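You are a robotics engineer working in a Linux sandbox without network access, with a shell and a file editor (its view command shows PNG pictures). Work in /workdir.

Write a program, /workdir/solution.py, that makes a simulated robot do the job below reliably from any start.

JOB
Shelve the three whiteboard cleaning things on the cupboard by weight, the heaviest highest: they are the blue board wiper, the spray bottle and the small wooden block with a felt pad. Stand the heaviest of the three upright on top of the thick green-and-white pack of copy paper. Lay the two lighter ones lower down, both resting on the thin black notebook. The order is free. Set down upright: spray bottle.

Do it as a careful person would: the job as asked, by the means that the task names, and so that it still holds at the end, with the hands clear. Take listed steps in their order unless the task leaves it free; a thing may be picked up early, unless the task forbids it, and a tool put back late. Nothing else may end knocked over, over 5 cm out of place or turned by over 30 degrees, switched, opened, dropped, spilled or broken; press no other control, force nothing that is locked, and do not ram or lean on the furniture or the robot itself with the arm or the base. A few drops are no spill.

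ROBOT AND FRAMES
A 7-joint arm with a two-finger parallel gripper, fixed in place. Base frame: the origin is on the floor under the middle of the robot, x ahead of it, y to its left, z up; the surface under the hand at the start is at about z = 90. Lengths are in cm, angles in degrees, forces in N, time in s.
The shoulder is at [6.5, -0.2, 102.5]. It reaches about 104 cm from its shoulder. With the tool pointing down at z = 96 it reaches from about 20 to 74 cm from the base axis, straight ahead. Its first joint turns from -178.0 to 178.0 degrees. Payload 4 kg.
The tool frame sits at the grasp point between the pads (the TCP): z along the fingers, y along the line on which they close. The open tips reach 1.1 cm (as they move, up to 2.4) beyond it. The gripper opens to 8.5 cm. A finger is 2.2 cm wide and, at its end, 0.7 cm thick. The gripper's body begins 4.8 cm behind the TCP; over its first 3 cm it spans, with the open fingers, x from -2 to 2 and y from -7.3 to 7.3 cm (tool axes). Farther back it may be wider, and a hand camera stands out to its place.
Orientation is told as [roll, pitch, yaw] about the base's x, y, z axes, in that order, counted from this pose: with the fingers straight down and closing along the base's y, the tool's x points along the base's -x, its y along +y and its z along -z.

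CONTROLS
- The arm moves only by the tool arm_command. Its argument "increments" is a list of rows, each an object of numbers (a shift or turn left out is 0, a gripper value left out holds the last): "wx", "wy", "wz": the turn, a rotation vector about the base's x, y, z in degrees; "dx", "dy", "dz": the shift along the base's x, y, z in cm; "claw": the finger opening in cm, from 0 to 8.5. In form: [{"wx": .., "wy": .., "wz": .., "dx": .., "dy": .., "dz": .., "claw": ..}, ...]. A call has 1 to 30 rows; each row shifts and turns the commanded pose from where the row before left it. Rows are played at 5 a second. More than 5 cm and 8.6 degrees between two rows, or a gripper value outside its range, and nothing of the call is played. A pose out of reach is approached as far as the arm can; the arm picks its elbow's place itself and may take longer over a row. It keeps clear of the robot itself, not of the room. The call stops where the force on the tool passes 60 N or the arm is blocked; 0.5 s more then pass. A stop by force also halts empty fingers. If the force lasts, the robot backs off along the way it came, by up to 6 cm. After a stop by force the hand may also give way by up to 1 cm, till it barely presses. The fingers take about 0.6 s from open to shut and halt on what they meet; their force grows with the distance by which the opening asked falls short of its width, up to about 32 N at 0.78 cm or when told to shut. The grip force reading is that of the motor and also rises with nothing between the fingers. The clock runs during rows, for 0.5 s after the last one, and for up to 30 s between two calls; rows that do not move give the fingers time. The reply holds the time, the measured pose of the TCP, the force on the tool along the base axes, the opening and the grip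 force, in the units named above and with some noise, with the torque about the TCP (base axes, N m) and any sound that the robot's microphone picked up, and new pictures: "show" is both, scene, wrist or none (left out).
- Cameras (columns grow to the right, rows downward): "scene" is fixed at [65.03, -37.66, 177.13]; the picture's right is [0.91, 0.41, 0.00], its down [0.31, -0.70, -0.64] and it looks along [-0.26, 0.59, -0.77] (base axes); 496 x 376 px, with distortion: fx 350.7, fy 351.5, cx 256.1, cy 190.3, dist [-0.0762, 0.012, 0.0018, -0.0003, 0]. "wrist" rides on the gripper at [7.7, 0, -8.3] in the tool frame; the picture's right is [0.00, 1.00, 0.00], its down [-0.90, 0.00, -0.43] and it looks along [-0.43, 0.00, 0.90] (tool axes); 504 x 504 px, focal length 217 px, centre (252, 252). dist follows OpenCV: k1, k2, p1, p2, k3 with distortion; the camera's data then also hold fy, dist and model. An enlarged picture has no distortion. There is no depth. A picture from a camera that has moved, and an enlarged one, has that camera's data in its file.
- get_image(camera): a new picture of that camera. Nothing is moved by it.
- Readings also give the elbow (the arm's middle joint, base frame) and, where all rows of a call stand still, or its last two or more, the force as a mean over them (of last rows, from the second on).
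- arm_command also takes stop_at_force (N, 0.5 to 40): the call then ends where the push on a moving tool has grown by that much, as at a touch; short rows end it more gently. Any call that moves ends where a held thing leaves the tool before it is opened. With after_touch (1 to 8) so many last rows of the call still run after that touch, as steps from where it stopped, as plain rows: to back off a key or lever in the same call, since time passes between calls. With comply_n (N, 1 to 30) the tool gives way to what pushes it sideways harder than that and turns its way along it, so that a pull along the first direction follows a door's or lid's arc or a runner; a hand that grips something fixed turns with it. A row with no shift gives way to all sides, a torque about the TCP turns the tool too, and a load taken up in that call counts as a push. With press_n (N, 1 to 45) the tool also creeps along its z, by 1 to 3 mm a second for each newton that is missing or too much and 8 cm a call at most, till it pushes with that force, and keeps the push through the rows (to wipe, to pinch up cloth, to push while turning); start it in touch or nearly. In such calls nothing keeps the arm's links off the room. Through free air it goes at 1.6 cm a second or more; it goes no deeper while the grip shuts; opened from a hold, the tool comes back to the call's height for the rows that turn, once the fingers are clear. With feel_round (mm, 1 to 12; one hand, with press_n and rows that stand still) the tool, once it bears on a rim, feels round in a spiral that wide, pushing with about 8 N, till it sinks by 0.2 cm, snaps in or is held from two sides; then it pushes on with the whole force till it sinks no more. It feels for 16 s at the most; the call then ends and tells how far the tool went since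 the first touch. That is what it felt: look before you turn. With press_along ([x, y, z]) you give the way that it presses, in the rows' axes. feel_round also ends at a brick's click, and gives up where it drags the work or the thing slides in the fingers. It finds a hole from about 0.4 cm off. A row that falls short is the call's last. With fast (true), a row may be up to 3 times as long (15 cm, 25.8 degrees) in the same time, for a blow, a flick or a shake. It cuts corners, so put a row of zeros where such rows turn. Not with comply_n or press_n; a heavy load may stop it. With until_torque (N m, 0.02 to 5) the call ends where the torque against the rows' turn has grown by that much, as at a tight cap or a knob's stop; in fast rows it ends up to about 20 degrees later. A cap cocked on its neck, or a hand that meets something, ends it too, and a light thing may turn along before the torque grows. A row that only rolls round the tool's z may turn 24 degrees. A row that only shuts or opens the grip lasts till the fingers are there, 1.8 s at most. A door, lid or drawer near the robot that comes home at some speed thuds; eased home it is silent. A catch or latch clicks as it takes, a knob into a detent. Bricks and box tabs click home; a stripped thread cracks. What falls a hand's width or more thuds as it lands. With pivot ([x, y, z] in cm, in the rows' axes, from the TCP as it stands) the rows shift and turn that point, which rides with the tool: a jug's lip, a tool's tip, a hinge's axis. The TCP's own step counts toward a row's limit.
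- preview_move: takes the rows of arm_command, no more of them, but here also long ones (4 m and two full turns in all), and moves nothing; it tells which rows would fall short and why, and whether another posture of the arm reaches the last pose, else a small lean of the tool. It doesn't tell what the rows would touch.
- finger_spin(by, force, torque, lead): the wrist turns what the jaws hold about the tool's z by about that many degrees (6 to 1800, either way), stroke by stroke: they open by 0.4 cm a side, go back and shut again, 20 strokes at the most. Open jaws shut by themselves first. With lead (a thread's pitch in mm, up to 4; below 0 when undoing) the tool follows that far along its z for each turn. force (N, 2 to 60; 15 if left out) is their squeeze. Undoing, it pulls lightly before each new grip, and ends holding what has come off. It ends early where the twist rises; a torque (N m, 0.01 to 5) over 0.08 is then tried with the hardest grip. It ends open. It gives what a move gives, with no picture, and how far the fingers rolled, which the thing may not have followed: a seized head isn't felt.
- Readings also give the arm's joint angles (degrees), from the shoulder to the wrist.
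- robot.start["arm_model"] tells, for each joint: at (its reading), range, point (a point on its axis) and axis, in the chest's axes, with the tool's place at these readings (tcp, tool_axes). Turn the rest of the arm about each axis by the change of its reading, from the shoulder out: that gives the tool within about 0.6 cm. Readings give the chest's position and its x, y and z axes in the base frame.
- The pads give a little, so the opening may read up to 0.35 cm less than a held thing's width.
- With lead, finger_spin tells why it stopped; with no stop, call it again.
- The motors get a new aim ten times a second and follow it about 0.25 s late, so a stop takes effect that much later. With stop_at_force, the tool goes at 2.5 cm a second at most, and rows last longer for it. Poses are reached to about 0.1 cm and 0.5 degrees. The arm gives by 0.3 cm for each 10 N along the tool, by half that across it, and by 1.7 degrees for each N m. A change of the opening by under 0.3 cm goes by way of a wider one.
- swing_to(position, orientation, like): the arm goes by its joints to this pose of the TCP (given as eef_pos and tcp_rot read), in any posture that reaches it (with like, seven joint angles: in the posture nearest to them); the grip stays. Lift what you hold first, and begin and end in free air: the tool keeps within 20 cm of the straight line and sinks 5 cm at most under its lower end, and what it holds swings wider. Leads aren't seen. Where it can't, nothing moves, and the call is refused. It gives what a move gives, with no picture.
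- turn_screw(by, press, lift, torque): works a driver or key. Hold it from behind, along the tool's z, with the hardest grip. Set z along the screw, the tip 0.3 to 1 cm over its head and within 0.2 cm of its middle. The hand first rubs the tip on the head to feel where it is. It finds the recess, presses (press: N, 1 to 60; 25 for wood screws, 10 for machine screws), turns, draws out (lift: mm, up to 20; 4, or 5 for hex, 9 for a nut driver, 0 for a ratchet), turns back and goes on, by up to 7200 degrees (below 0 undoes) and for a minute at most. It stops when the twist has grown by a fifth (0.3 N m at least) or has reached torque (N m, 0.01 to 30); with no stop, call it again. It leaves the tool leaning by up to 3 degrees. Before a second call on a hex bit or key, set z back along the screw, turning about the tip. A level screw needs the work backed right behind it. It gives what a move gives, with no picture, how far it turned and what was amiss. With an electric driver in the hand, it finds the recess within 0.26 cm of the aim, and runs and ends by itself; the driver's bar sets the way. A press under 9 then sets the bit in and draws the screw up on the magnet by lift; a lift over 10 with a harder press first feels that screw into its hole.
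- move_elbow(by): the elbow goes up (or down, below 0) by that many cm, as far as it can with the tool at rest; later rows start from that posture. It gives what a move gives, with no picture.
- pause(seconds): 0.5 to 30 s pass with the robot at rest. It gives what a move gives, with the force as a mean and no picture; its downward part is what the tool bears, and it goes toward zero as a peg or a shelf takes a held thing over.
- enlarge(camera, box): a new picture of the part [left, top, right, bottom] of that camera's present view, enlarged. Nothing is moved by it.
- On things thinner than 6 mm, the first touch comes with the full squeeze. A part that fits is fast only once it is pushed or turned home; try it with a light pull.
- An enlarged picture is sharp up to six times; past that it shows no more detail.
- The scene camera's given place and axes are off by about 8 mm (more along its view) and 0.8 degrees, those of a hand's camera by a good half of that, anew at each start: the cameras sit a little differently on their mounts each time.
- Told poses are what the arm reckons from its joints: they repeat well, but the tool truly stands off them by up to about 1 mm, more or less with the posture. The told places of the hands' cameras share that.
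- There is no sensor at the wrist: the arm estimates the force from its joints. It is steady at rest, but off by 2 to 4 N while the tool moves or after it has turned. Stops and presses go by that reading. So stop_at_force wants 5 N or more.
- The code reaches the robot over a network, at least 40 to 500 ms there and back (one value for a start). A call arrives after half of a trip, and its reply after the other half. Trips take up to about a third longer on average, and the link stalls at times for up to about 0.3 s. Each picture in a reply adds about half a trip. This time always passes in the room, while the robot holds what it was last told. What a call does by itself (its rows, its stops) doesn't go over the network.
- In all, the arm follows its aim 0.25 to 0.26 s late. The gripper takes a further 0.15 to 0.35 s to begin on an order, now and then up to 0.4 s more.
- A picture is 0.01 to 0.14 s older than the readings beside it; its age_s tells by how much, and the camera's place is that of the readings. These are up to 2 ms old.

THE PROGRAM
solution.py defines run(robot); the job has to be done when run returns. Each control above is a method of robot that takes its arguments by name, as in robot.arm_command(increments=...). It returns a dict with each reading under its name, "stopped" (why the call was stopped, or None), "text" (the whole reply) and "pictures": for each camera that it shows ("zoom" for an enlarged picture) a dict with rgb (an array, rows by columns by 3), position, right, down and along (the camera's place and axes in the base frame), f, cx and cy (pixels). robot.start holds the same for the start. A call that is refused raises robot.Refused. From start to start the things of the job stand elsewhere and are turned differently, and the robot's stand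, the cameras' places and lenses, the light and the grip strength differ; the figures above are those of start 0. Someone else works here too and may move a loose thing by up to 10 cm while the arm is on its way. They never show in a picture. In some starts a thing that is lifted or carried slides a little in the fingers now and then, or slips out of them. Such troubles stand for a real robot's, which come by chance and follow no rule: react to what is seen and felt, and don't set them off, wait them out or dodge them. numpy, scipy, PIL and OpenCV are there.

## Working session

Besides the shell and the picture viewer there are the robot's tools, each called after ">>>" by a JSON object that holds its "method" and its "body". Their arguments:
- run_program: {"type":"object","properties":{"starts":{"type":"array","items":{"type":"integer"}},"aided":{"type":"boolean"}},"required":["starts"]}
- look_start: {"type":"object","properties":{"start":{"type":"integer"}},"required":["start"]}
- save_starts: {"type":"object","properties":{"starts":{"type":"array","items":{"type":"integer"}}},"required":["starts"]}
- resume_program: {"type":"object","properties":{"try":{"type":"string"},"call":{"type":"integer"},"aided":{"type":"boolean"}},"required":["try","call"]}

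Start 0 reads:
clock: 0.0
eef_pos: [21.73, 30.69, 117.54]
tcp_rot: [0.0, 0.0, 0.0]
ft_force: [0.0, 0.0, 0.0]
ft_torque: [0.0, 0.0, 0.0]
grip_width: 8.51
grip_force: 0.1
joint angles: [64.8, 4.5, 2.4, 78.1, -0.2, 97.4, 117.6]
elbow: [7.9, 2.79, 144.4]
chest position: [-0.01, 0.0, 102.47]
chest axes: [[1.0, -0.0002, 0.0], [0.0002, 1.0, 0.0], [0.0, 0.0, 1.0]]
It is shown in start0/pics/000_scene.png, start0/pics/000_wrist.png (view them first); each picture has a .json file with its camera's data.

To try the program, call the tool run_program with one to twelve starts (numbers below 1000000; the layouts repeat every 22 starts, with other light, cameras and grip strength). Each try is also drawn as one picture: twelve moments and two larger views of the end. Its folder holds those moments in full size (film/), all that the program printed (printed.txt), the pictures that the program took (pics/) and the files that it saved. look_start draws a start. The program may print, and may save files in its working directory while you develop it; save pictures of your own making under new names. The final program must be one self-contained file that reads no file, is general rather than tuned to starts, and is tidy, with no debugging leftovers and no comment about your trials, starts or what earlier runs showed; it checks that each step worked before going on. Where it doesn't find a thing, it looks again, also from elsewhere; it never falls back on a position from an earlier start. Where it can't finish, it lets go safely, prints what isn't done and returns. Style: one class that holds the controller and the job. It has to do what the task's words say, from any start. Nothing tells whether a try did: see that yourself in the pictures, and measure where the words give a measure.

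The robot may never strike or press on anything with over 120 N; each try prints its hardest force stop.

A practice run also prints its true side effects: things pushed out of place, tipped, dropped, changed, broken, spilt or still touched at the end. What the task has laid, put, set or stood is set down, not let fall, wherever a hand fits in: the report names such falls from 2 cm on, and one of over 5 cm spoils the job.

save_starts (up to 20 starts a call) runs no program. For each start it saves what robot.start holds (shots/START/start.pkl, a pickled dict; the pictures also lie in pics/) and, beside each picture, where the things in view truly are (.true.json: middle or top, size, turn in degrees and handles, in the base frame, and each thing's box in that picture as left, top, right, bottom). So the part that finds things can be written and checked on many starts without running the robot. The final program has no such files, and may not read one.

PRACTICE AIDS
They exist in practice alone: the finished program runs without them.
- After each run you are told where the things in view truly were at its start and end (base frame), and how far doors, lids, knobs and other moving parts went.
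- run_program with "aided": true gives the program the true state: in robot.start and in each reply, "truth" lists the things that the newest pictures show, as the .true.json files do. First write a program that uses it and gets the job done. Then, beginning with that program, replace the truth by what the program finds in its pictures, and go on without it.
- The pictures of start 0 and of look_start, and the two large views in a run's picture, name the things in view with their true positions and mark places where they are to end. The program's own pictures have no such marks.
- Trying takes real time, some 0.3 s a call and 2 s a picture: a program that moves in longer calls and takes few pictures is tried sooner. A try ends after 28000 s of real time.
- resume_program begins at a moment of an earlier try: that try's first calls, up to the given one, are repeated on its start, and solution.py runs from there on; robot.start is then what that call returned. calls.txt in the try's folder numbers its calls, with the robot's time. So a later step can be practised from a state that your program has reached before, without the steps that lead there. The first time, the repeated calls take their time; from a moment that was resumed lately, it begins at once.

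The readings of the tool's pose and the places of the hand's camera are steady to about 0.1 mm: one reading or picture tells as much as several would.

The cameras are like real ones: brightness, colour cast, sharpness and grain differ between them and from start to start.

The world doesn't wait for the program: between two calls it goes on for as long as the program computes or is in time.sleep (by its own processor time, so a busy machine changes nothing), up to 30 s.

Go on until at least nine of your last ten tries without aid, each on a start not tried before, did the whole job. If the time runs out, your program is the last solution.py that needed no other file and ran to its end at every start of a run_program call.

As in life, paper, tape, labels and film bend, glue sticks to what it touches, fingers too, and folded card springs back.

```bash
cd /workdir; ls -laR . | head -50; cat start0/pics/*.json; nproc; free -g
```

```text
.:
total 16
drwxr-xr-x  4 agent agent 4096 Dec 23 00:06 .
drwxr-xr-x 22 root  root  4096 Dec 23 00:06 ..
drwxr-xr-x  2 agent agent 4096 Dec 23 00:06 pics
drwxr-xr-x  3 agent agent 4096 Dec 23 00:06 start0

./pics:
total 8
drwxr-xr-x 2 agent agent 4096 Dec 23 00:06 .
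drwxr-xr-x 4 agent agent 4096 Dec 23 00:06 ..

./start0:
total 12
drwxr-xr-x 3 agent agent 4096 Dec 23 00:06 .
drwxr-xr-x 4 agent agent 4096 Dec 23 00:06 ..
drwxr-xr-x 2 agent agent 4096 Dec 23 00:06 pics

./start0/pics:
total 652
drwxr-xr-x 2 agent agent   4096 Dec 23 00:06 .
drwxr-xr-x 3 agent agent   4096 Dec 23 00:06 ..
-rw-r--r-- 1 agent agent    274 Jan  1  1970 000_scene.json
-rw-r--r-- 1 agent agent 250362 Jan  1  1970 000_scene.png
-rw-r--r-- 1 agent agent    193 Jan  1  1970 000_wrist.json
-rw-r--r-- 1 agent agent 393797 Jan  1  1970 000_wrist.png
{"position": [65.03, -37.66, 177.13], "right": [0.9138, 0.4062, 0.0], "down": [0.3117, -0.7012, -0.6412], "along": [-0.2605, 0.5859, -0.7674], "f": 350.7, "cx": 256.1, "cy": 190.3, "fy": 351.5, "dist": [-0.0762, 0.012, 0.0018, -0.0003, 0], "model": "radial", "age_s": 0.037}{"position": [14.12, 30.65, 125.96], "right": [0.0003, 1.0, 0.0006], "down": [0.9032, -0.0005, 0.4292], "along": [0.4292, 0.0003, -0.9032], "f": 217.4, "cx": 252.0, "cy": 252.0, "age_s": 0.028}2
               total        used        free      shared  buff/cache   available
Mem:               3           0           3           0           0           3
Swap:              0           0           0
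```

View /workdir/start0/pics/000_scene.png

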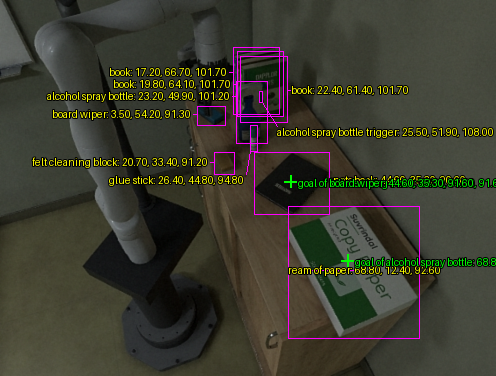

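View /workdir/start0/pics/000_wrist.png

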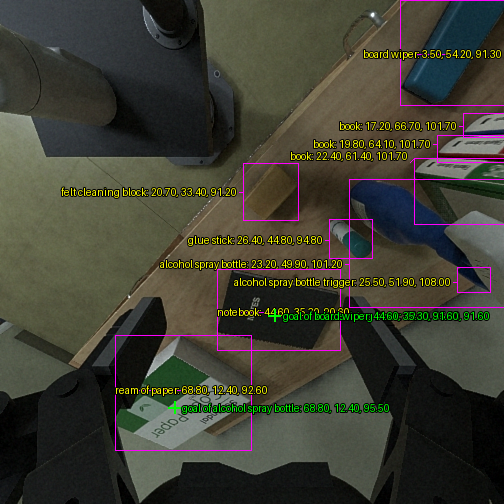

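>>> {"method": "save_starts", "body": {"starts": [0,1,2,3,4,5,6,7,8,9,10,11,12,13,14,15,16,17,18,19]}}

```text
shots/0: start.pkl, pics/000_scene.true.json, pics/000_wrist.true.json
shots/1: start.pkl, pics/000_scene.true.json, pics/000_wrist.true.json
shots/2: start.pkl, pics/000_scene.true.json, pics/000_wrist.true.json
shots/3: start.pkl, pics/000_scene.true.json, pics/000_wrist.true.json
shots/4: start.pkl, pics/000_scene.true.json, pics/000_wrist.true.json
shots/5: start.pkl, pics/000_scene.true.json, pics/000_wrist.true.json
shots/6: start.pkl, pics/000_scene.true.json, pics/000_wrist.true.json
shots/7: start.pkl, pics/000_scene.true.json, pics/000_wrist.true.json
shots/8: start.pkl, pics/000_scene.true.json, pics/000_wrist.true.json
shots/9: start.pkl, pics/000_scene.true.json, pics/000_wrist.true.json
shots/10: start.pkl, pics/000_scene.true.json, pics/000_wrist.true.json
shots/11: start.pkl, pics/000_scene.true.json, pics/000_wrist.true.json
shots/12: start.pkl, pics/000_scene.true.json, pics/000_wrist.true.json
shots/13: start.pkl, pics/000_scene.true.json, pics/000_wrist.true.json
shots/14: start.pkl, pics/000_scene.true.json, pics/000_wrist.true.json
shots/15: start.pkl, pics/000_scene.true.json, pics/000_wrist.true.json
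shots/16: start.pkl, pics/000_scene.true.json, pics/000_wrist.true.json
shots/17: start.pkl, pics/000_scene.true.json, pics/000_wrist.true.json
shots/18: start.pkl, pics/000_scene.true.json, pics/000_wrist.true.json
shots/19: start.pkl, pics/000_scene.true.json, pics/000_wrist.true.json
```

>>> {"method": "save_starts", "body": {"starts": [20,21,22,23,24,25,26,27,28,29,30,31,32,33,34,35,36,37,38,39]}}

```text
shots/20: start.pkl, pics/000_scene.true.json, pics/000_wrist.true.json
shots/21: start.pkl, pics/000_scene.true.json, pics/000_wrist.true.json
shots/22: start.pkl, pics/000_scene.true.json, pics/000_wrist.true.json
shots/23: start.pkl, pics/000_scene.true.json, pics/000_wrist.true.json
shots/24: start.pkl, pics/000_scene.true.json, pics/000_wrist.true.json
shots/25: start.pkl, pics/000_scene.true.json, pics/000_wrist.true.json
shots/26: start.pkl, pics/000_scene.true.json, pics/000_wrist.true.json
shots/27: start.pkl, pics/000_scene.true.json, pics/000_wrist.true.json
shots/28: start.pkl, pics/000_scene.true.json, pics/000_wrist.true.json
shots/29: start.pkl, pics/000_scene.true.json, pics/000_wrist.true.json
shots/30: start.pkl, pics/000_scene.true.json, pics/000_wrist.true.json
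shots/31: start.pkl, pics/000_scene.true.json, pics/000_wrist.true.json
shots/32: start.pkl, pics/000_scene.true.json, pics/000_wrist.true.json
shots/33: start.pkl, pics/000_scene.true.json, pics/000_wrist.true.json
shots/34: start.pkl, pics/000_scene.true.json, pics/000_wrist.true.json
shots/35: start.pkl, pics/000_scene.true.json, pics/000_wrist.true.json
shots/36: start.pkl, pics/000_scene.true.json, pics/000_wrist.true.json
shots/37: start.pkl, pics/000_scene.true.json, pics/000_wrist.true.json
shots/38: start.pkl, pics/000_scene.true.json, pics/000_wrist.true.json
shots/39: start.pkl, pics/000_scene.true.json, pics/000_wrist.true.json
```

```bash
cd /workdir; ls shots/0 shots/0/pics; cat shots/0/pics/000_scene.true.json; echo; python3 -c "
import pickle
d=pickle.load(open('shots/0/start.pkl','rb'))
for k,v in d.items():
    if k=='pictures':
        for c,p in v.items(): print(c,{a:(b if a!='rgb' else b.shape) for a,b in p.items()})
    else: print(k,repr(v))
"; python3 -V; pip list 2>/dev/null
```

```text
shots/0:
pics
start.pkl

shots/0/pics:
000_scene.json
000_scene.png
000_scene.true.json
000_wrist.json
000_wrist.png
000_wrist.true.json
{"time_s": 0.0, "things": [{"name": "alcohol spray bottle", "centre": [23.2, 49.9, 101.2], "size": [9.9, 5.2, 22.5], "yaw": -138.0, "tilt": 0, "foot_top_z": [90.0, 112.5], "box": [236, 81, 267, 143]}, {"name": "ream of paper", "centre": [68.8, 12.4, 92.6], "size": [30.0, 21.2, 5.2], "yaw": -44.0, "tilt": 0, "foot_top_z": [90.0, 95.2], "box": [288, 206, 419, 338]}, {"name": "felt cleaning block", "centre": [20.7, 33.4, 91.2], "size": [7.2, 4.7, 2.5], "yaw": 139.0, "tilt": 0, "foot_top_z": [90.0, 92.5], "box": [214, 152, 234, 174]}, {"name": "notebook", "centre": [44.6, 35.3, 90.6], "size": [15.5, 21.0, 1.3], "yaw": 166.0, "tilt":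 0, "foot_top_z": [90.0, 91.3], "box": [254, 152, 329, 214]}, {"name": "board wiper", "centre": [3.5, 54.2, 91.3], "size": [11.2, 5.2, 2.7], "yaw": 158.0, "tilt": 0, "foot_top_z": [90.0, 92.7], "box": [197, 106, 225, 125]}, {"name": "alcohol spray bottle trigger", "centre": [25.5, 51.9, 108.0], "handles": [[26.0, 52.4, 107.5]], "moves": "turns", "axis": [-0.67, 0.74, 0.0], "pivot": [25.2, 51.6, 110.3], "now": -0.0, "shut_open": [0.0, 20.0], "box": [259, 91, 262, 102]}, {"name": "glue stick", "centre": [26.4, 44.8, 94.8], "size": [2.5, 2.4, 9.7], "yaw": 45.0, "tilt": 0, "foot_top_z": [90.0, 99.7], "box": [250, 125, 257, 151]}, {"name": "book", "centre": [22.4, 61.4, 101.7], "size": [3.2, 16.0, 23.5], "yaw": -45.0, "tilt": 0, "foot_top_z": [90.0, 113.5], "box": [240, 56, 287, 122]}, {"name": "book", "centre": [19.8, 64.1, 101.7], "size": [3.2, 16.0, 23.5], "yaw": -45.0, "tilt": 0, "foot_top_z": [90.0, 113.5], "box": [237, 51, 283, 116]}, {"name": "book", "centre": [17.2, 66.7, 101.7], "size": [3.2, 16.0, 23.5], "yaw": -45.0, "tilt": 0, "foot_top_z": [90.0, 113.5], "box": [233, 47, 279, 114]}]}
stopped None
text 'clock: 0.0\neef_pos: [21.73, 30.69, 117.54]\ntcp_rot: [0.0, 0.0, 0.0]\nft_force: [0.0, 0.0, 0.0]\nft_torque: [0.0, 0.0, 0.0]\ngrip_width: 8.51\ngrip_force: 0.1\njoint angles: [64.8, 4.5, 2.4, 78.1, -0.2, 97.4, 117.6]\nelbow: [7.9, 2.79, 144.4]\nchest position: [-0.01, 0.0, 102.47]\nchest axes: [[1.0, -0.0002, 0.0], [0.0002, 1.0, 0.0], [0.0, 0.0, 1.0]]'
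clock 0.0
eef_pos [21.73, 30.69, 117.54]
tcp_rot [0.0, 0.0, 0.0]
ft_force [0.0, 0.0, 0.0]
ft_torque [0.0, 0.0, 0.0]
grip_width 8.51
grip_force 0.1
joint angles [64.8, 4.5, 2.4, 78.1, -0.2, 97.4, 117.6]
elbow [7.9, 2.79, 144.4]
chest position [-0.01, 0.0, 102.47]
chest axes [[1.0, -0.0002, 0.0], [0.0002, 1.0, 0.0], [0.0, 0.0, 1.0]]
scene {'position': array([ 65.03, -37.66, 177.13]), 'right': array([0.9138, 0.4062, 0.    ]), 'down': array([ 0.3117, -0.7012, -0.6412]), 'along': array([-0.2605,  0.5859, -0.7674]), 'f': 350.7, 'cx': 256.1, 'cy': 190.3, 'fy': 351.5, 'dist': array([-0.0762,  0.012 ,  0.0018, -0.0003,  0.    ]), 'model': 'radial', 'age_s': 0.037, 'rgb': (376, 496, 3)}
wrist {'position': array([ 14.12,  30.65, 125.96]), 'right': array([3.e-04, 1.e+00, 6.e-04]), 'down': array([ 9.032e-01, -5.000e-04,  4.292e-01]), 'along': array([ 4.292e-01,  3.000e-04, -9.032e-01]), 'f': 217.4, 'cx': 252.0, 'cy': 252.0, 'age_s': 0.028, 'rgb': (504, 504, 3)}
arm_model {'at': [64.75, 4.46, 2.38, 78.11, -0.19, 97.44, 117.59], 'range': [[-175.0, 175.0], [-126.0, 126.0], [-175.0, 175.0], [2.0, 145.0], [-175.0, 175.0], [-117.0, 117.0], [-175.0, 175.0]], 'point': [[6.0, 0.0, -12.84], [6.49, -0.23, 0.0], [7.76, 0.98, 20.97], [7.89, 2.75, 41.95], [16.9, 21.37, 44.64], [21.75, 30.68, 46.01], [21.74, 30.69, 29.27]], 'axis': [[0.0, 0.0, 1.0], [-0.9045, 0.4265, 0.0], [-0.0332, -0.0703, -0.997], [-0.886, 0.4636, -0.0032], [-0.4594, -0.8788, -0.1293], [-0.8862, 0.4632, 0.0001], [0.0001, 0.0, 1.0]], 'slides': [False, False, False, False, False, False, False], 'tcp': [21.73, 30.69, 15.06], 'tool_axes': [[-1.0, 0.0001, 0.0001], [0.0001, 1.0, 0.0], [-0.0001, 0.0, -1.0]]}
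Python 3.13.15
```

```bash
cd /workdir; python3 -c "
import pickle,json,cv2,scipy,numpy
print(cv2.__version__,scipy.__version__,numpy.__version__)
for s in range(40):
    d=pickle.load(open(f'shots/{s}/start.pkl','rb'))
    print('==',s,d['eef_pos'],d['tcp_rot'],d['chest position'],d['pictures']['scene']['position'],d['pictures']['scene']['along'],d['pictures']['scene']['f'],d['pictures']['wrist']['f'],d['joint angles'])
    seen={}
    for c in ['scene','wrist']:
        for t in json.load(open(f'shots/{s}/pics/000_{c}.true.json'))['things']:
            seen[(t['name'],tuple(t['centre']))]=t
    if s<24:
      for (n,c),t in sorted(seen.items()):
        print('  ',n,c,t.get('size'),t.get('yaw'),t.get('tilt'))
"
```

```text
4.12.0 1.16.1 2.3.5
== 0 [21.73, 30.69, 117.54] [0.0, 0.0, 0.0] [-0.01, 0.0, 102.47] [ 65.03 -37.66 177.13] [-0.2605  0.5859 -0.7674] 350.7 217.4 [64.8, 4.5, 2.4, 78.1, -0.2, 97.4, 117.6]
   alcohol spray bottle (23.2, 49.9, 101.2) [9.9, 5.2, 22.5] -138.0 0
   alcohol spray bottle trigger (25.5, 51.9, 108.0) None None None
   board wiper (3.5, 54.2, 91.3) [11.2, 5.2, 2.7] 158.0 0
   book (17.2, 66.7, 101.7) [3.2, 16.0, 23.5] -45.0 0
   book (19.8, 64.1, 101.7) [3.2, 16.0, 23.5] -45.0 0
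   book (22.4, 61.4, 101.7) [3.2, 16.0, 23.5] -45.0 0
   felt cleaning block (20.7, 33.4, 91.2) [7.2, 4.7, 2.5] 139.0 0
   glue stick (26.4, 44.8, 94.8) [2.5, 2.4, 9.7] 45.0 0
   notebook (44.6, 35.3, 90.6) [15.5, 21.0, 1.3] 166.0 0
   ream of paper (68.8, 12.4, 92.6) [30.0, 21.2, 5.2] -44.0 0
== 1 [6.2, 37.1, 119.92] [0.0, 0.0, 0.0] [-0.01, -0.01, 102.49] [-18.56  65.86 175.96] [ 0.5186 -0.3706 -0.7705] 311.3 217.4 [89.8, 8.7, 0.3, 68.8, -0.1, 102.5, 90.6]
   alcohol spray bottle (39.5, 54.9, 101.2) [9.9, 5.2, 22.5] -107.0 0
   alcohol spray bottle trigger (40.4, 57.8, 108.0) None None None
   board wiper (3.6, 51.4, 91.3) [11.2, 5.2, 2.7] 161.0 0
   book (13.7, 70.2, 101.7) [3.2, 16.0, 23.5] -45.0 0
   book (16.3, 67.6, 101.7) [3.2, 16.0, 23.5] -45.0 0
   book (18.9, 65.0, 101.7) [3.2, 16.0, 23.5] -45.0 0
   felt cleaning block (20.1, 56.7, 91.2) [7.2, 4.7, 2.5] -158.0 0
   glue stick (22.9, 48.3, 94.8) [2.5, 2.4, 9.7] 45.0 0
   notebook (32.9, 34.3, 90.6) [15.5, 21.0, 1.3] -27.0 0
   ream of paper (67.5, 22.7, 92.6) [30.0, 21.2, 5.2] -32.0 0
== 2 [5.71, 37.15, 121.62] [0.0, 0.0, 0.0] [-0.02, 0.0, 102.46] [ 96.62 -27.05 201.34] [-0.4695  0.4314 -0.7704] 477.1 217.4 [85.7, 9.7, -6.0, 64.5, 1.1, 105.9, 88.7]
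   alcohol spray bottle (37.3, 61.7, 101.2) [9.9, 5.2, 22.5] -173.0 0
   alcohol spray bottle trigger (40.3, 62.1, 108.0) None None None
   board wiper (7.6, 46.7, 91.3) [11.2, 5.2, 2.7] -144.0 0
   book (13.7, 70.2, 101.7) [3.2, 16.0, 23.5] -45.0 0
   book (16.3, 67.6, 101.7) [3.2, 16.0, 23.5] -45.0 0
   book (18.9, 65.0, 101.7) [3.2, 16.0, 23.5] -45.0 0
   felt cleaning block (23.6, 55.8, 91.2) [7.2, 4.7, 2.5] -45.0 0
   glue stick (22.9, 48.3, 94.8) [2.5, 2.4, 9.7] 45.0 0
   notebook (41.1, 38.5, 90.6) [15.5, 21.0, 1.3] -148.0 0
   ream of paper (57.3, 16.5, 92.6) [30.0, 21.2, 5.2] 36.0 0
== 3 [35.67, 29.05, 120.21] [0.1, -0.1, -0.1] [0.0, -0.01, 102.47] [ 81.83 -10.51 181.35] [-0.4125  0.3651 -0.8346] 351.3 217.4 [44.1, 15.3, -0.1, 59.8, 0.0, 104.8, 135.6]
   alcohol spray bottle (38.0, 61.1, 101.2) [9.9, 5.2, 22.5] 154.0 0
   alcohol spray bottle trigger (40.8, 59.7, 108.0) None None None
   board wiper (27.6, 54.3, 91.3) [11.2, 5.2, 2.7] -132.0 0
   book (19.8, 64.1, 101.7) [3.2, 16.0, 23.5] -45.0 0
   book (22.4, 61.4, 101.7) [3.2, 16.0, 23.5] -45.0 0
   felt cleaning block (30.6, 32.7, 91.2) [7.2, 4.7, 2.5] -175.0 0
   glue stick (26.4, 44.8, 94.8) [2.5, 2.4, 9.7] 45.0 0
   notebook (54.5, 41.4, 90.6) [15.5, 21.0, 1.3] -117.0 0
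   ream of paper (68.5, 15.4, 92.6) [30.0, 21.2, 5.2] 42.0 0
== 4 [10.74, 36.07, 117.55] [0.0, 0.0, 0.0] [0.01, -0.02, 102.47] [ 67.1  -29.56 186.24] [-0.2841  0.4246 -0.8596] 375.0 217.4 [83.1, 7.1, 0.9, 75.1, -0.1, 97.8, 97.8]
   alcohol spray bottle (48.2, 41.5, 101.2) [9.9, 5.2, 22.5] 119.0 0
   alcohol spray bottle trigger (49.7, 38.9, 108.0) None None None
   board wiper (9.1, 40.7, 91.3) [11.2, 5.2, 2.7] -133.0 0
   book (13.7, 63.1, 101.7) [3.2, 16.0, 23.5] -45.0 0
   book (16.3, 60.5, 101.7) [3.2, 16.0, 23.5] -45.0 0
   book (18.9, 57.9, 101.7) [3.2, 16.0, 23.5] -45.0 0
   felt cleaning block (16.3, 32.0, 91.2) [7.2, 4.7, 2.5] -132.0 0
   glue stick (22.8, 41.2, 94.8) [2.5, 2.4, 9.7] 45.0 0
   notebook (35.6, 28.1, 90.6) [15.5, 21.0, 1.3] -55.0 0
   ream of paper (64.6, 13.7, 92.6) [30.0, 21.2, 5.2] -5.0 0
== 5 [36.26, 9.74, 120.09] [0.0, 0.1, 0.1] [-0.0, 0.02, 102.48] [ 89.23 -15.78 175.93] [-0.5285  0.3464 -0.775 ] 334.3 217.4 [113.3, -8.5, 84.6, 78.2, 8.7, 102.5, 153.2]
   alcohol spray bottle (22.7, 51.3, 101.2) [9.9, 5.2, 22.5] -142.0 0
   board wiper (7.0, 47.3, 91.3) [11.2, 5.2, 2.7] 98.0 0
   felt cleaning block (15.8, 30.5, 91.2) [7.2, 4.7, 2.5] -69.0 0
   glue stick (22.8, 41.2, 94.8) [2.5, 2.4, 9.7] 45.0 0
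   notebook (44.8, 32.2, 90.6) [15.5, 21.0, 1.3] 55.0 0
   ream of paper (66.1, 7.6, 92.6) [30.0, 21.2, 5.2] -145.0 0
== 6 [40.0, 22.64, 117.54] [0.1, 0.0, -0.1] [-0.0, 0.0, 102.48] [ 59.16 -65.48 178.55] [-0.281   0.5706 -0.7716] 374.0 217.4 [32.4, 13.5, -1.5, 67.2, 0.3, 99.2, 146.1]
   alcohol spray bottle (55.5, 21.7, 101.2) [9.9, 5.2, 22.5] 0.0 0
   alcohol spray bottle trigger (52.4, 21.7, 108.0) None None None
   board wiper (36.8, 36.1, 91.3) [11.2, 5.2, 2.7] 28.0 0
   book (54.3, 27.6, 101.7) [3.2, 16.0, 23.5] -90.0 0
   book (54.3, 31.3, 101.7) [3.2, 16.0, 23.5] -90.0 0
   book (54.3, 35.0, 101.7) [3.2, 16.0, 23.5] -90.0 0
   felt cleaning block (39.7, 23.3, 91.2) [7.2, 4.7, 2.5] 35.0 0
   glue stick (45.3, 13.0, 94.8) [2.5, 2.4, 9.7] 0.0 0
   notebook (40.7, -5.7, 90.6) [15.5, 21.0, 1.3] 36.0 0
   ream of paper (42.6, -36.6, 92.6) [30.0, 21.2, 5.2] -13.0 0
== 7 [11.6, 35.76, 117.57] [0.1, 0.0, 0.0] [0.02, -0.01, 102.48] [ 56.03 -35.41 172.66] [-0.211   0.6284 -0.7487] 339.9 217.4 [84.7, 6.7, 4.5, 75.4, -0.5, 97.8, 99.7]
   alcohol spray bottle (30.9, 59.4, 101.2) [9.9, 5.2, 22.5] -13.0 0
   alcohol spray bottle trigger (27.9, 60.0, 108.0) None None None
   board wiper (11.9, 49.4, 91.3) [11.2, 5.2, 2.7] -159.0 0
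   book (13.7, 70.2, 101.7) [3.2, 16.0, 23.5] -45.0 0
   book (16.3, 67.6, 101.7) [3.2, 16.0, 23.5] -45.0 0
   book (18.9, 65.0, 101.7) [3.2, 16.0, 23.5] -45.0 0
   felt cleaning block (15.8, 39.7, 91.2) [7.2, 4.7, 2.5] -157.0 0
   glue stick (22.9, 48.3, 94.8) [2.5, 2.4, 9.7] 45.0 0
   notebook (46.3, 37.5, 90.6) [15.5, 21.0, 1.3] -63.0 0
   ream of paper (64.9, 14.7, 92.6) [30.0, 21.2, 5.2] 36.0 0
== 8 [15.47, 34.29, 117.62] [0.1, -0.1, 0.1] [0.01, -0.01, 102.5] [ 48.56 -39.91 175.2 ] [-0.1221  0.6265 -0.7698] 350.3 217.4 [75.8, 5.9, 1.6, 76.4, -0.1, 97.6, 105.9]
   alcohol spray bottle (36.0, 50.8, 101.2) [9.9, 5.2, 22.5] -158.0 0
   alcohol spray bottle trigger (38.8, 52.0, 108.0) None None None
   board wiper (14.6, 50.4, 91.3) [11.2, 5.2, 2.7] 149.0 0
   book (20.7, 63.1, 101.7) [3.2, 16.0, 23.5] -45.0 0
   book (23.3, 60.5, 101.7) [3.2, 16.0, 23.5] -45.0 0
   book (26.0, 57.9, 101.7) [3.2, 16.0, 23.5] -45.0 0
   felt cleaning block (27.5, 33.3, 91.2) [7.2, 4.7, 2.5] -139.0 0
   glue stick (29.9, 41.2, 94.8) [2.5, 2.4, 9.7] 45.0 0
   notebook (47.7, 40.5, 90.6) [15.5, 21.0, 1.3] -34.0 0
   ream of paper (63.9, 9.4, 92.6) [30.0, 21.2, 5.2] 126.0 0
== 9 [23.44, 29.39, 117.52] [0.0, 0.0, 0.0] [-0.01, 0.01, 102.47] [ 97.3   -4.84 178.14] [-0.5423  0.313  -0.7797] 381.7 217.4 [59.2, 4.1, 0.1, 78.5, 0.0, 97.4, 120.9]
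   alcohol spray bottle (46.4, 58.3, 101.2) [9.9, 5.2, 22.5] -147.0 0
   alcohol spray bottle trigger (49.0, 60.0, 108.0) None None None
   board wiper (27.7, 62.9, 91.3) [11.2, 5.2, 2.7] 60.0 0
   book (13.7, 70.2, 101.7) [3.2, 16.0, 23.5] -45.0 0
   book (16.3, 67.6, 101.7) [3.2, 16.0, 23.5] -45.0 0
   book (18.9, 65.0, 101.7) [3.2, 16.0, 23.5] -45.0 0
   felt cleaning block (22.7, 41.1, 91.2) [7.2, 4.7, 2.5] 42.0 0
   glue stick (22.9, 48.3, 94.8) [2.5, 2.4, 9.7] 45.0 0
   notebook (38.7, 34.6, 90.6) [15.5, 21.0, 1.3] 141.0 0
   ream of paper (62.4, 15.2, 92.6) [30.0, 21.2, 5.2] 121.0 0
== 10 [5.07, 37.26, 117.54] [0.0, 0.0, -0.1] [0.01, -0.01, 102.48] [ 93.97 -12.71 176.11] [-0.4581  0.398  -0.7948] 349.6 217.4 [94.6, 8.3, 4.2, 73.7, -0.6, 98.0, 89.4]
   alcohol spray bottle (53.6, 57.4, 101.2) [9.9, 5.2, 22.5] 7.0 0
   board wiper (29.5, 52.1, 91.3) [11.2, 5.2, 2.7] 45.0 0
   book (24.3, 66.7, 101.7) [3.2, 16.0, 23.5] -45.0 0
   book (26.9, 64.1, 101.7) [3.2, 16.0, 23.5] -45.0 0
   book (29.5, 61.4, 101.7) [3.2, 16.0, 23.5] -45.0 0
   felt cleaning block (23.3, 36.6, 91.2) [7.2, 4.7, 2.5] 129.0 0
   glue stick (33.5, 44.8, 94.8) [2.5, 2.4, 9.7] 45.0 0
   notebook (51.1, 29.0, 90.6) [15.5, 21.0, 1.3] 135.0 0
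   ream of paper (74.7, 16.1, 92.6) [30.0, 21.2, 5.2] -124.0 0
== 11 [0.84, 37.59, 117.57] [0.1, 0.0, 0.1] [-0.0, 0.01, 102.48] [ 77.36  -5.11 183.49] [-0.4074  0.3246 -0.8536] 334.0 217.4 [99.3, 9.2, 2.1, 72.5, -0.4, 98.2, 82.9]
   alcohol spray bottle (24.0, 53.6, 101.2) [9.9, 5.2, 22.5] -135.0 0
   alcohol spray bottle trigger (26.2, 55.7, 108.0) None None None
   board wiper (5.9, 45.4, 91.3) [11.2, 5.2, 2.7] 86.0 0
   book (10.1, 66.7, 101.7) [3.2, 16.0, 23.5] -45.0 0
   book (12.7, 64.1, 101.7) [3.2, 16.0, 23.5] -45.0 0
   book (15.3, 61.4, 101.7) [3.2, 16.0, 23.5] -45.0 0
   felt cleaning block (22.2, 35.9, 91.2) [7.2, 4.7, 2.5] 73.0 0
   glue stick (19.3, 44.8, 94.8) [2.5, 2.4, 9.7] 45.0 0
   notebook (42.4, 44.4, 90.6) [15.5, 21.0, 1.3] 140.0 0
   ream of paper (62.1, 20.9, 92.6) [30.0, 21.2, 5.2] 109.0 0
== 12 [34.21, 27.4, 117.53] [0.0, 0.0, 0.0] [0.0, -0.01, 102.48] [ 93.17 -36.76 166.81] [-0.485   0.5377 -0.6897] 371.3 217.4 [44.4, 11.3, 0.6, 70.0, -0.1, 98.7, 136.2]
   alcohol spray bottle (54.7, 37.2, 101.2) [9.9, 5.2, 22.5] -112.0 0
   alcohol spray bottle trigger (55.9, 40.0, 108.0) None None None
   board wiper (32.4, 52.9, 91.3) [11.2, 5.2, 2.7] -123.0 0
   book (20.7, 63.1, 101.7) [3.2, 16.0, 23.5] -45.0 0
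   book (23.3, 60.5, 101.7) [3.2, 16.0, 23.5] -45.0 0
   book (26.0, 57.9, 101.7) [3.2, 16.0, 23.5] -45.0 0
   felt cleaning block (20.9, 38.5, 91.2) [7.2, 4.7, 2.5] 72.0 0
   glue stick (29.9, 41.2, 94.8) [2.5, 2.4, 9.7] 45.0 0
   notebook (42.9, 19.6, 90.6) [15.5, 21.0, 1.3] -35.0 0
   ream of paper (66.3, 5.3, 92.6) [30.0, 21.2, 5.2] 62.0 0
== 13 [24.29, 28.77, 117.48] [-0.1, 0.0, 0.0] [-0.01, 0.0, 102.48] [ 56.24 -85.95 160.21] [-0.2068  0.7677 -0.6065] 388.1 217.4 [57.7, 4.0, 0.4, 78.7, 0.0, 97.3, 122.7]
   alcohol spray bottle (67.3, 14.5, 101.2) [9.9, 5.2, 22.5] -5.0 0
   alcohol spray bottle trigger (64.2, 14.7, 108.0) None None None
   board wiper (33.2, 35.3, 91.3) [11.2, 5.2, 2.7] 45.0 0
   book (54.3, 27.6, 101.7) [3.2, 16.0, 23.5] -90.0 0
   book (54.3, 31.3, 101.7) [3.2, 16.0, 23.5] -90.0 0
   book (54.3, 35.0, 101.7) [3.2, 16.0, 23.5] -90.0 0
   felt cleaning block (35.3, 20.9, 91.2) [7.2, 4.7, 2.5] -15.0 0
   glue stick (45.3, 13.0, 94.8) [2.5, 2.4, 9.7] 0.0 0
   notebook (60.8, -7.4, 90.6) [15.5, 21.0, 1.3] 97.0 0
   ream of paper (41.6, -36.5, 92.6) [30.0, 21.2, 5.2] 159.0 0
== 14 [6.43, 37.04, 121.21] [0.1, 0.0, 0.0] [0.0, -0.02, 102.48] [102.38 -20.37 163.35] [-0.6046  0.4381 -0.6652] 362.3 217.4 [89.6, 9.0, 0.6, 66.0, -0.1, 104.9, 91.0]
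   alcohol spray bottle (33.1, 48.7, 101.2) [9.9, 5.2, 22.5] -132.0 0
   alcohol spray bottle trigger (35.1, 51.0, 108.0) None None None
   board wiper (7.5, 39.2, 91.3) [11.2, 5.2, 2.7] 110.0 0
   book (13.7, 63.1, 101.7) [3.2, 16.0, 23.5] -45.0 0
   book (16.3, 60.5, 101.7) [3.2, 16.0, 23.5] -45.0 0
   book (18.9, 57.9, 101.7) [3.2, 16.0, 23.5] -45.0 0
   felt cleaning block (18.4, 33.9, 91.2) [7.2, 4.7, 2.5] 45.0 0
   glue stick (22.8, 41.2, 94.8) [2.5, 2.4, 9.7] 45.0 0
   notebook (43.4, 32.4, 90.6) [15.5, 21.0, 1.3] -34.0 0
   ream of paper (68.7, 16.0, 92.6) [30.0, 21.2, 5.2] 146.0 0
== 15 [22.79, 29.98, 122.16] [0.1, -0.1, -0.1] [0.01, -0.01, 102.47] [ 95.93 -42.47 189.81] [-0.4576  0.5573 -0.6928] 477.1 217.4 [63.5, 5.5, 3.4, 68.4, -0.3, 106.0, 119.7]
   alcohol spray bottle (45.3, 60.5, 101.2) [9.9, 5.2, 22.5] -39.0 0
   alcohol spray bottle trigger (42.9, 62.4, 108.0) None None None
   board wiper (9.5, 53.2, 91.3) [11.2, 5.2, 2.7] 134.0 0
   book (17.2, 66.7, 101.7) [3.2, 16.0, 23.5] -45.0 0
   book (19.8, 64.1, 101.7) [3.2, 16.0, 23.5] -45.0 0
   book (22.4, 61.4, 101.7) [3.2, 16.0, 23.5] -45.0 0
   felt cleaning block (34.5, 52.6, 91.2) [7.2, 4.7, 2.5] -87.0 0
   glue stick (26.4, 44.8, 94.8) [2.5, 2.4, 9.7] 45.0 0
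   notebook (40.2, 32.1, 90.6) [15.5, 21.0, 1.3] 149.0 0
   ream of paper (62.4, 18.1, 92.6) [30.0, 21.2, 5.2] -129.0 0
== 16 [38.84, 24.64, 121.31] [0.1, 0.0, 0.0] [0.02, 0.01, 102.48] [-36.8   59.47 162.33] [ 0.7397 -0.2699 -0.6164] 350.3 217.4 [34.0, 15.3, -4.1, 57.8, 1.1, 106.9, 142.3]
   alcohol spray bottle (42.8, 59.6, 101.2) [9.9, 5.2, 22.5] -147.0 0
   alcohol spray bottle trigger (45.4, 61.3, 108.0) None None None
   board wiper (6.4, 53.7, 91.3) [11.2, 5.2, 2.7] -88.0 0
   book (22.4, 61.4, 101.7) [3.2, 16.0, 23.5] -45.0 0
   felt cleaning block (18.4, 41.7, 91.2) [7.2, 4.7, 2.5] -34.0 0
   glue stick (26.4, 44.8, 94.8) [2.5, 2.4, 9.7] 45.0 0
   notebook (39.3, 34.4, 90.6) [15.5, 21.0, 1.3] 150.0 0
   ream of paper (61.2, 6.9, 92.6) [30.0, 21.2, 5.2] -104.0 0
== 17 [14.32, 34.76, 121.23] [0.0, 0.0, 0.0] [0.01, 0.02, 102.47] [ 97.2  -33.26 162.48] [-0.5634  0.5032 -0.6553] 358.1 217.4 [79.2, 7.2, 3.5, 68.2, -0.5, 104.7, 104.2]
   alcohol spray bottle (39.2, 59.6, 101.2) [9.9, 5.2, 22.5] -138.0 0
   alcohol spray bottle trigger (41.5, 61.6, 108.0) None None None
   board wiper (12.2, 43.1, 91.3) [11.2, 5.2, 2.7] -60.0 0
   book (20.7, 63.1, 101.7) [3.2, 16.0, 23.5] -45.0 0
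   book (23.3, 60.5, 101.7) [3.2, 16.0, 23.5] -45.0 0
   book (26.0, 57.9, 101.7) [3.2, 16.0, 23.5] -45.0 0
   felt cleaning block (22.8, 37.3, 91.2) [7.2, 4.7, 2.5] -113.0 0
   glue stick (29.9, 41.2, 94.8) [2.5, 2.4, 9.7] 45.0 0
   notebook (44.3, 33.6, 90.6) [15.5, 21.0, 1.3] 180.0 0
   ream of paper (63.8, 3.8, 92.6) [30.0, 21.2, 5.2] -39.0 0
== 18 [26.52, 26.68, 117.55] [0.0, 0.0, 0.0] [-0.01, -0.01, 102.49] [ 55.15 -57.31 156.1 ] [-0.2014  0.7762 -0.5974] 397.7 217.4 [52.5, 3.4, 0.3, 79.3, 0.0, 97.3, 127.8]
   alcohol spray bottle (53.4, 41.9, 101.2) [9.9, 5.2, 22.5] -168.0 0
   alcohol spray bottle trigger (56.4, 42.6, 108.0) None None None
   board wiper (16.9, 41.1, 91.3) [11.2, 5.2, 2.7] 150.0 0
   book (17.2, 59.6, 101.7) [3.2, 16.0, 23.5] -45.0 0
   book (19.8, 57.0, 101.7) [3.2, 16.0, 23.5] -45.0 0
   book (22.4, 54.4, 101.7) [3.2, 16.0, 23.5] -45.0 0
   felt cleaning block (31.2, 43.2, 91.2) [7.2, 4.7, 2.5] -161.0 0
   glue stick (26.4, 37.7, 94.8) [2.5, 2.4, 9.7] 45.0 0
   notebook (41.2, 25.7, 90.6) [15.5, 21.0, 1.3] -35.0 0
   ream of paper (62.2, 6.7, 92.6) [30.0, 21.2, 5.2] -39.0 0
== 19 [-0.34, 37.63, 117.58] [0.1, 0.0, 0.0] [-0.02, -0.01, 102.47] [-14.06  78.29 168.78] [ 0.4863 -0.5058 -0.7126] 330.8 217.4 [100.1, 9.6, 0.9, 72.1, -0.2, 98.3, 80.8]
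   alcohol spray bottle (42.8, 61.6, 101.2) [9.9, 5.2, 22.5] 90.0 0
   board wiper (6.2, 49.4, 91.3) [11.2, 5.2, 2.7] 99.0 0
   book (13.7, 70.2, 101.7) [3.2, 16.0, 23.5] -45.0 0
   book (16.3, 67.6, 101.7) [3.2, 16.0, 23.5] -45.0 0
   book (18.9, 65.0, 101.7) [3.2, 16.0, 23.5] -45.0 0
   felt cleaning block (29.2, 52.1, 91.2) [7.2, 4.7, 2.5] 111.0 0
   glue stick (22.9, 48.3, 94.8) [2.5, 2.4, 9.7] 45.0 0
   notebook (36.6, 29.1, 90.6) [15.5, 21.0, 1.3] 46.0 0
   ream of paper (60.8, 19.8, 92.6) [30.0, 21.2, 5.2] 45.0 0
== 20 [2.58, 37.49, 117.5] [-0.1, 0.0, 0.2] [-0.01, -0.01, 102.47] [ 62.35 -29.26 179.51] [-0.233   0.5772 -0.7827] 324.4 217.4 [96.2, 8.9, 1.5, 73.0, -0.2, 98.1, 85.4]
   alcohol spray bottle (32.4, 57.6, 101.2) [9.9, 5.2, 22.5] 89.0 0
   alcohol spray bottle trigger (32.3, 54.5, 108.0) None None None
   board wiper (0.7, 65.5, 91.3) [11.2, 5.2, 2.7] -46.0 0
   book (17.2, 73.7, 101.7) [3.2, 16.0, 23.5] -45.0 0
   book (19.8, 71.1, 101.7) [3.2, 16.0, 23.5] -45.0 0
   book (22.4, 68.5, 101.7) [3.2, 16.0, 23.5] -45.0 0
   felt cleaning block (16.7, 44.4, 91.2) [7.2, 4.7, 2.5] 90.0 0
   glue stick (26.4, 51.8, 94.8) [2.5, 2.4, 9.7] 45.0 0
   notebook (38.0, 39.5, 90.6) [15.5, 21.0, 1.3] 135.0 0
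   ream of paper (69.3, 19.5, 92.6) [30.0, 21.2, 5.2] -156.0 0
== 21 [39.34, 23.75, 117.52] [0.0, 0.0, -0.1] [-0.0, -0.0, 102.48] [-45.07  39.45 214.66] [ 0.5366 -0.0796 -0.84  ] 477.1 217.4 [29.5, 14.0, -8.3, 66.8, 2.0, 99.4, 142.8]
   alcohol spray bottle (22.3, 52.9, 101.2) [9.9, 5.2, 22.5] -56.0 0
   alcohol spray bottle trigger (20.6, 55.4, 108.0) None None None
   board wiper (-0.3, 52.0, 91.3) [11.2, 5.2, 2.7] -163.0 0
   felt cleaning block (12.7, 35.8, 91.2) [7.2, 4.7, 2.5] 128.0 0
   glue stick (19.3, 44.8, 94.8) [2.5, 2.4, 9.7] 45.0 0
   notebook (33.7, 29.6, 90.6) [15.5, 21.0, 1.3] -33.0 0
   ream of paper (61.9, 14.6, 92.6) [30.0, 21.2, 5.2] -44.0 0
== 22 [0.79, 37.62, 117.61] [0.1, 0.0, 0.0] [0.0, 0.0, 102.5] [ 92.47 -16.66 174.92] [-0.5287  0.3795 -0.7592] 319.5 217.4 [98.6, 9.3, 1.1, 72.4, -0.2, 98.2, 82.5]
   alcohol spray bottle (23.2, 49.9, 101.2) [9.9, 5.2, 22.5] -138.0 0
   alcohol spray bottle trigger (25.5, 51.9, 108.0) None None None
   board wiper (3.5, 54.2, 91.3) [11.2, 5.2, 2.7] 158.0 0
   book (17.2, 66.7, 101.7) [3.2, 16.0, 23.5] -45.0 0
   book (19.8, 64.1, 101.7) [3.2, 16.0, 23.5] -45.0 0
   book (22.4, 61.4, 101.7) [3.2, 16.0, 23.5] -45.0 0
   felt cleaning block (20.7, 33.4, 91.2) [7.2, 4.7, 2.5] 139.0 0
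   glue stick (26.4, 44.8, 94.8) [2.5, 2.4, 9.7] 45.0 0
   notebook (44.6, 35.3, 90.6) [15.5, 21.0, 1.3] 166.0 0
   ream of paper (68.8, 12.4, 92.6) [30.0, 21.2, 5.2] -44.0 0
== 23 [9.53, 36.41, 120.44] [0.2, 0.0, 0.0] [0.03, -0.0, 102.49] [103.91 -10.55 158.02] [-0.6529  0.4239 -0.6277] 357.1 217.4 [84.7, 8.0, 0.6, 68.7, -0.1, 103.1, 95.8]
   alcohol spray bottle (39.5, 54.9, 101.2) [9.9, 5.2, 22.5] -107.0 0
   alcohol spray bottle trigger (40.4, 57.8, 108.0) None None None
   board wiper (3.6, 51.4, 91.3) [11.2, 5.2, 2.7] 161.0 0
   book (13.7, 70.2, 101.7) [3.2, 16.0, 23.5] -45.0 0
   book (16.3, 67.6, 101.7) [3.2, 16.0, 23.5] -45.0 0
   book (18.9, 65.0, 101.7) [3.2, 16.0, 23.5] -45.0 0
   felt cleaning block (20.1, 56.7, 91.2) [7.2, 4.7, 2.5] -158.0 0
   glue stick (22.9, 48.3, 94.8) [2.5, 2.4, 9.7] 45.0 0
   notebook (32.9, 34.3, 90.6) [15.5, 21.0, 1.3] -27.0 0
   ream of paper (67.5, 22.7, 92.6) [30.0, 21.2, 5.2] -32.0 0
== 24 [11.01, 35.98, 117.54] [0.0, 0.0, 0.0] [0.0, -0.02, 102.48] [102.07 -37.97 189.38] [-0.517   0.509  -0.6882] 477.1 217.4 [85.4, 7.0, 4.2, 75.3, -0.5, 97.8, 98.7]
== 25 [4.12, 37.39, 117.53] [0.0, 0.0, 0.0] [-0.01, 0.0, 102.47] [ 43.05 -28.57 178.53] [-0.0178  0.6177 -0.7862] 360.4 217.4 [95.2, 8.5, 3.1, 73.4, -0.5, 98.0, 87.8]
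== 26 [10.67, 36.07, 117.51] [-0.1, 0.0, 0.0] [-0.02, -0.0, 102.48] [ 94.11  -8.51 181.9 ] [-0.5221  0.2988 -0.7988] 363.3 217.4 [83.7, 7.1, 1.6, 75.1, -0.2, 97.8, 97.9]
== 27 [-1.96, 37.6, 117.56] [0.1, 0.1, -0.3] [0.0, 0.02, 102.48] [ 86.24  -4.57 183.22] [-0.5155  0.2191 -0.8284] 340.8 217.4 [92.8, 10.4, -11.5, 71.4, 2.0, 98.3, 75.9]
== 28 [34.85, 29.97, 117.5] [0.0, 0.1, -0.1] [-0.01, 0.01, 102.47] [  5.13 -54.08 184.3 ] [ 0.274   0.4721 -0.8379] 320.8 217.4 [45.9, 14.7, 0.1, 65.7, 0.0, 99.7, 134.0]
== 29 [7.14, 36.84, 117.59] [0.0, 0.1, 0.0] [0.03, 0.01, 102.48] [ 73.8  -17.01 179.44] [-0.373   0.4217 -0.8265] 332.6 217.4 [93.5, 7.7, 6.7, 74.4, -1.0, 98.0, 93.0]
== 30 [22.96, 29.88, 117.55] [0.1, -0.1, -0.1] [-0.01, 0.03, 102.48] [ 81.13 -11.08 184.71] [-0.4112  0.3177 -0.8544] 327.8 217.4 [60.5, 4.3, 0.3, 78.3, 0.0, 97.3, 119.7]
== 31 [-1.29, 37.62, 117.51] [0.0, 0.0, 0.1] [0.01, 0.01, 102.48] [ 85.26 -39.27 158.5 ] [-0.4641  0.6374 -0.6151] 378.6 217.4 [96.8, 10.1, -5.1, 71.7, 0.9, 98.3, 78.4]
== 32 [26.81, 26.38, 120.09] [0.0, 0.0, 0.0] [0.01, -0.0, 102.47] [ 50.18 -39.75 174.16] [-0.0785  0.6774 -0.7314] 374.0 217.4 [54.1, 3.8, 2.8, 74.1, -0.2, 102.1, 128.7]
== 33 [36.11, 10.49, 117.54] [0.0, 0.0, 0.0] [0.01, -0.0, 102.47] [ 99.65 -18.1  154.74] [-0.6402  0.4873 -0.5938] 370.9 217.4 [119.5, -17.1, 77.5, 83.4, 16.9, 99.9, 140.4]
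== 34 [37.0, -6.53, 117.59] [0.0, -0.1, -0.1] [0.0, -0.0, 102.47] [ 96.5  -20.61 176.35] [-0.5168  0.377  -0.7686] 378.4 217.4 [-1.7, 0.4, 10.6, 82.3, -0.1, 97.2, -167.8]
== 35 [43.3, 15.5, 117.62] [0.0, -0.1, 0.1] [0.01, -0.0, 102.47] [ 12.81 -89.75 207.03] [ 0.1449  0.5958 -0.79  ] 426.5 217.4 [-0.9, 15.5, -34.0, 67.1, 8.8, 99.7, 149.5]
== 36 [21.01, 31.24, 117.63] [0.2, 0.0, 0.0] [0.0, 0.01, 102.47] [ -9.44  81.31 161.17] [ 0.3808 -0.6756 -0.6313] 360.5 217.4 [65.5, 4.6, 1.5, 77.8, -0.2, 97.4, 116.1]
== 37 [37.06, 6.21, 117.49] [-0.1, 0.1, -0.2] [-0.0, 0.01, 102.48] [ 86.06  -4.27 174.98] [-0.5044  0.3658 -0.7821] 346.9 217.4 [107.9, -13.9, 78.4, 83.7, 13.8, 99.0, 152.2]
== 38 [33.0, 18.09, 127.12] [0.0, 0.0, -0.1] [-0.0, 0.0, 102.48] [ 53.71 -52.21 163.59] [-0.1988  0.7173 -0.6678] 336.3 217.4 [33.3, 5.8, -0.3, 58.3, 0.0, 115.9, 146.3]
== 39 [6.0, 37.08, 120.25] [0.0, 0.0, 0.0] [-0.01, 0.0, 102.49] [ 98.94 -29.32 164.52] [-0.5768  0.4631 -0.673 ] 360.6 217.4 [97.0, 8.7, 9.1, 68.2, -1.4, 103.2, 91.7]
```

```bash
cd /workdir; mkdir -p my; python3 -c "
import pickle,json,cv2,numpy as np
for c in ['scene','wrist']:
  for k in range(2):
    ims=[]
    for s in range(k*12,k*12+12):
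        d=pickle.load(open(f'shots/{s}/start.pkl','rb'))
        im=d['pictures'][c]['rgb'][:,:,::-1].copy()
        cv2.putText(im,str(s),(5,20),0,0.7,(0,255,255),2)
        ims.append(im)
    cv2.imwrite(f'my/{c}{k}.png',np.vstack([np.hstack(ims[i*4:i*4+4]) for i in range(3)]))
"
```

```text
(no output)
```

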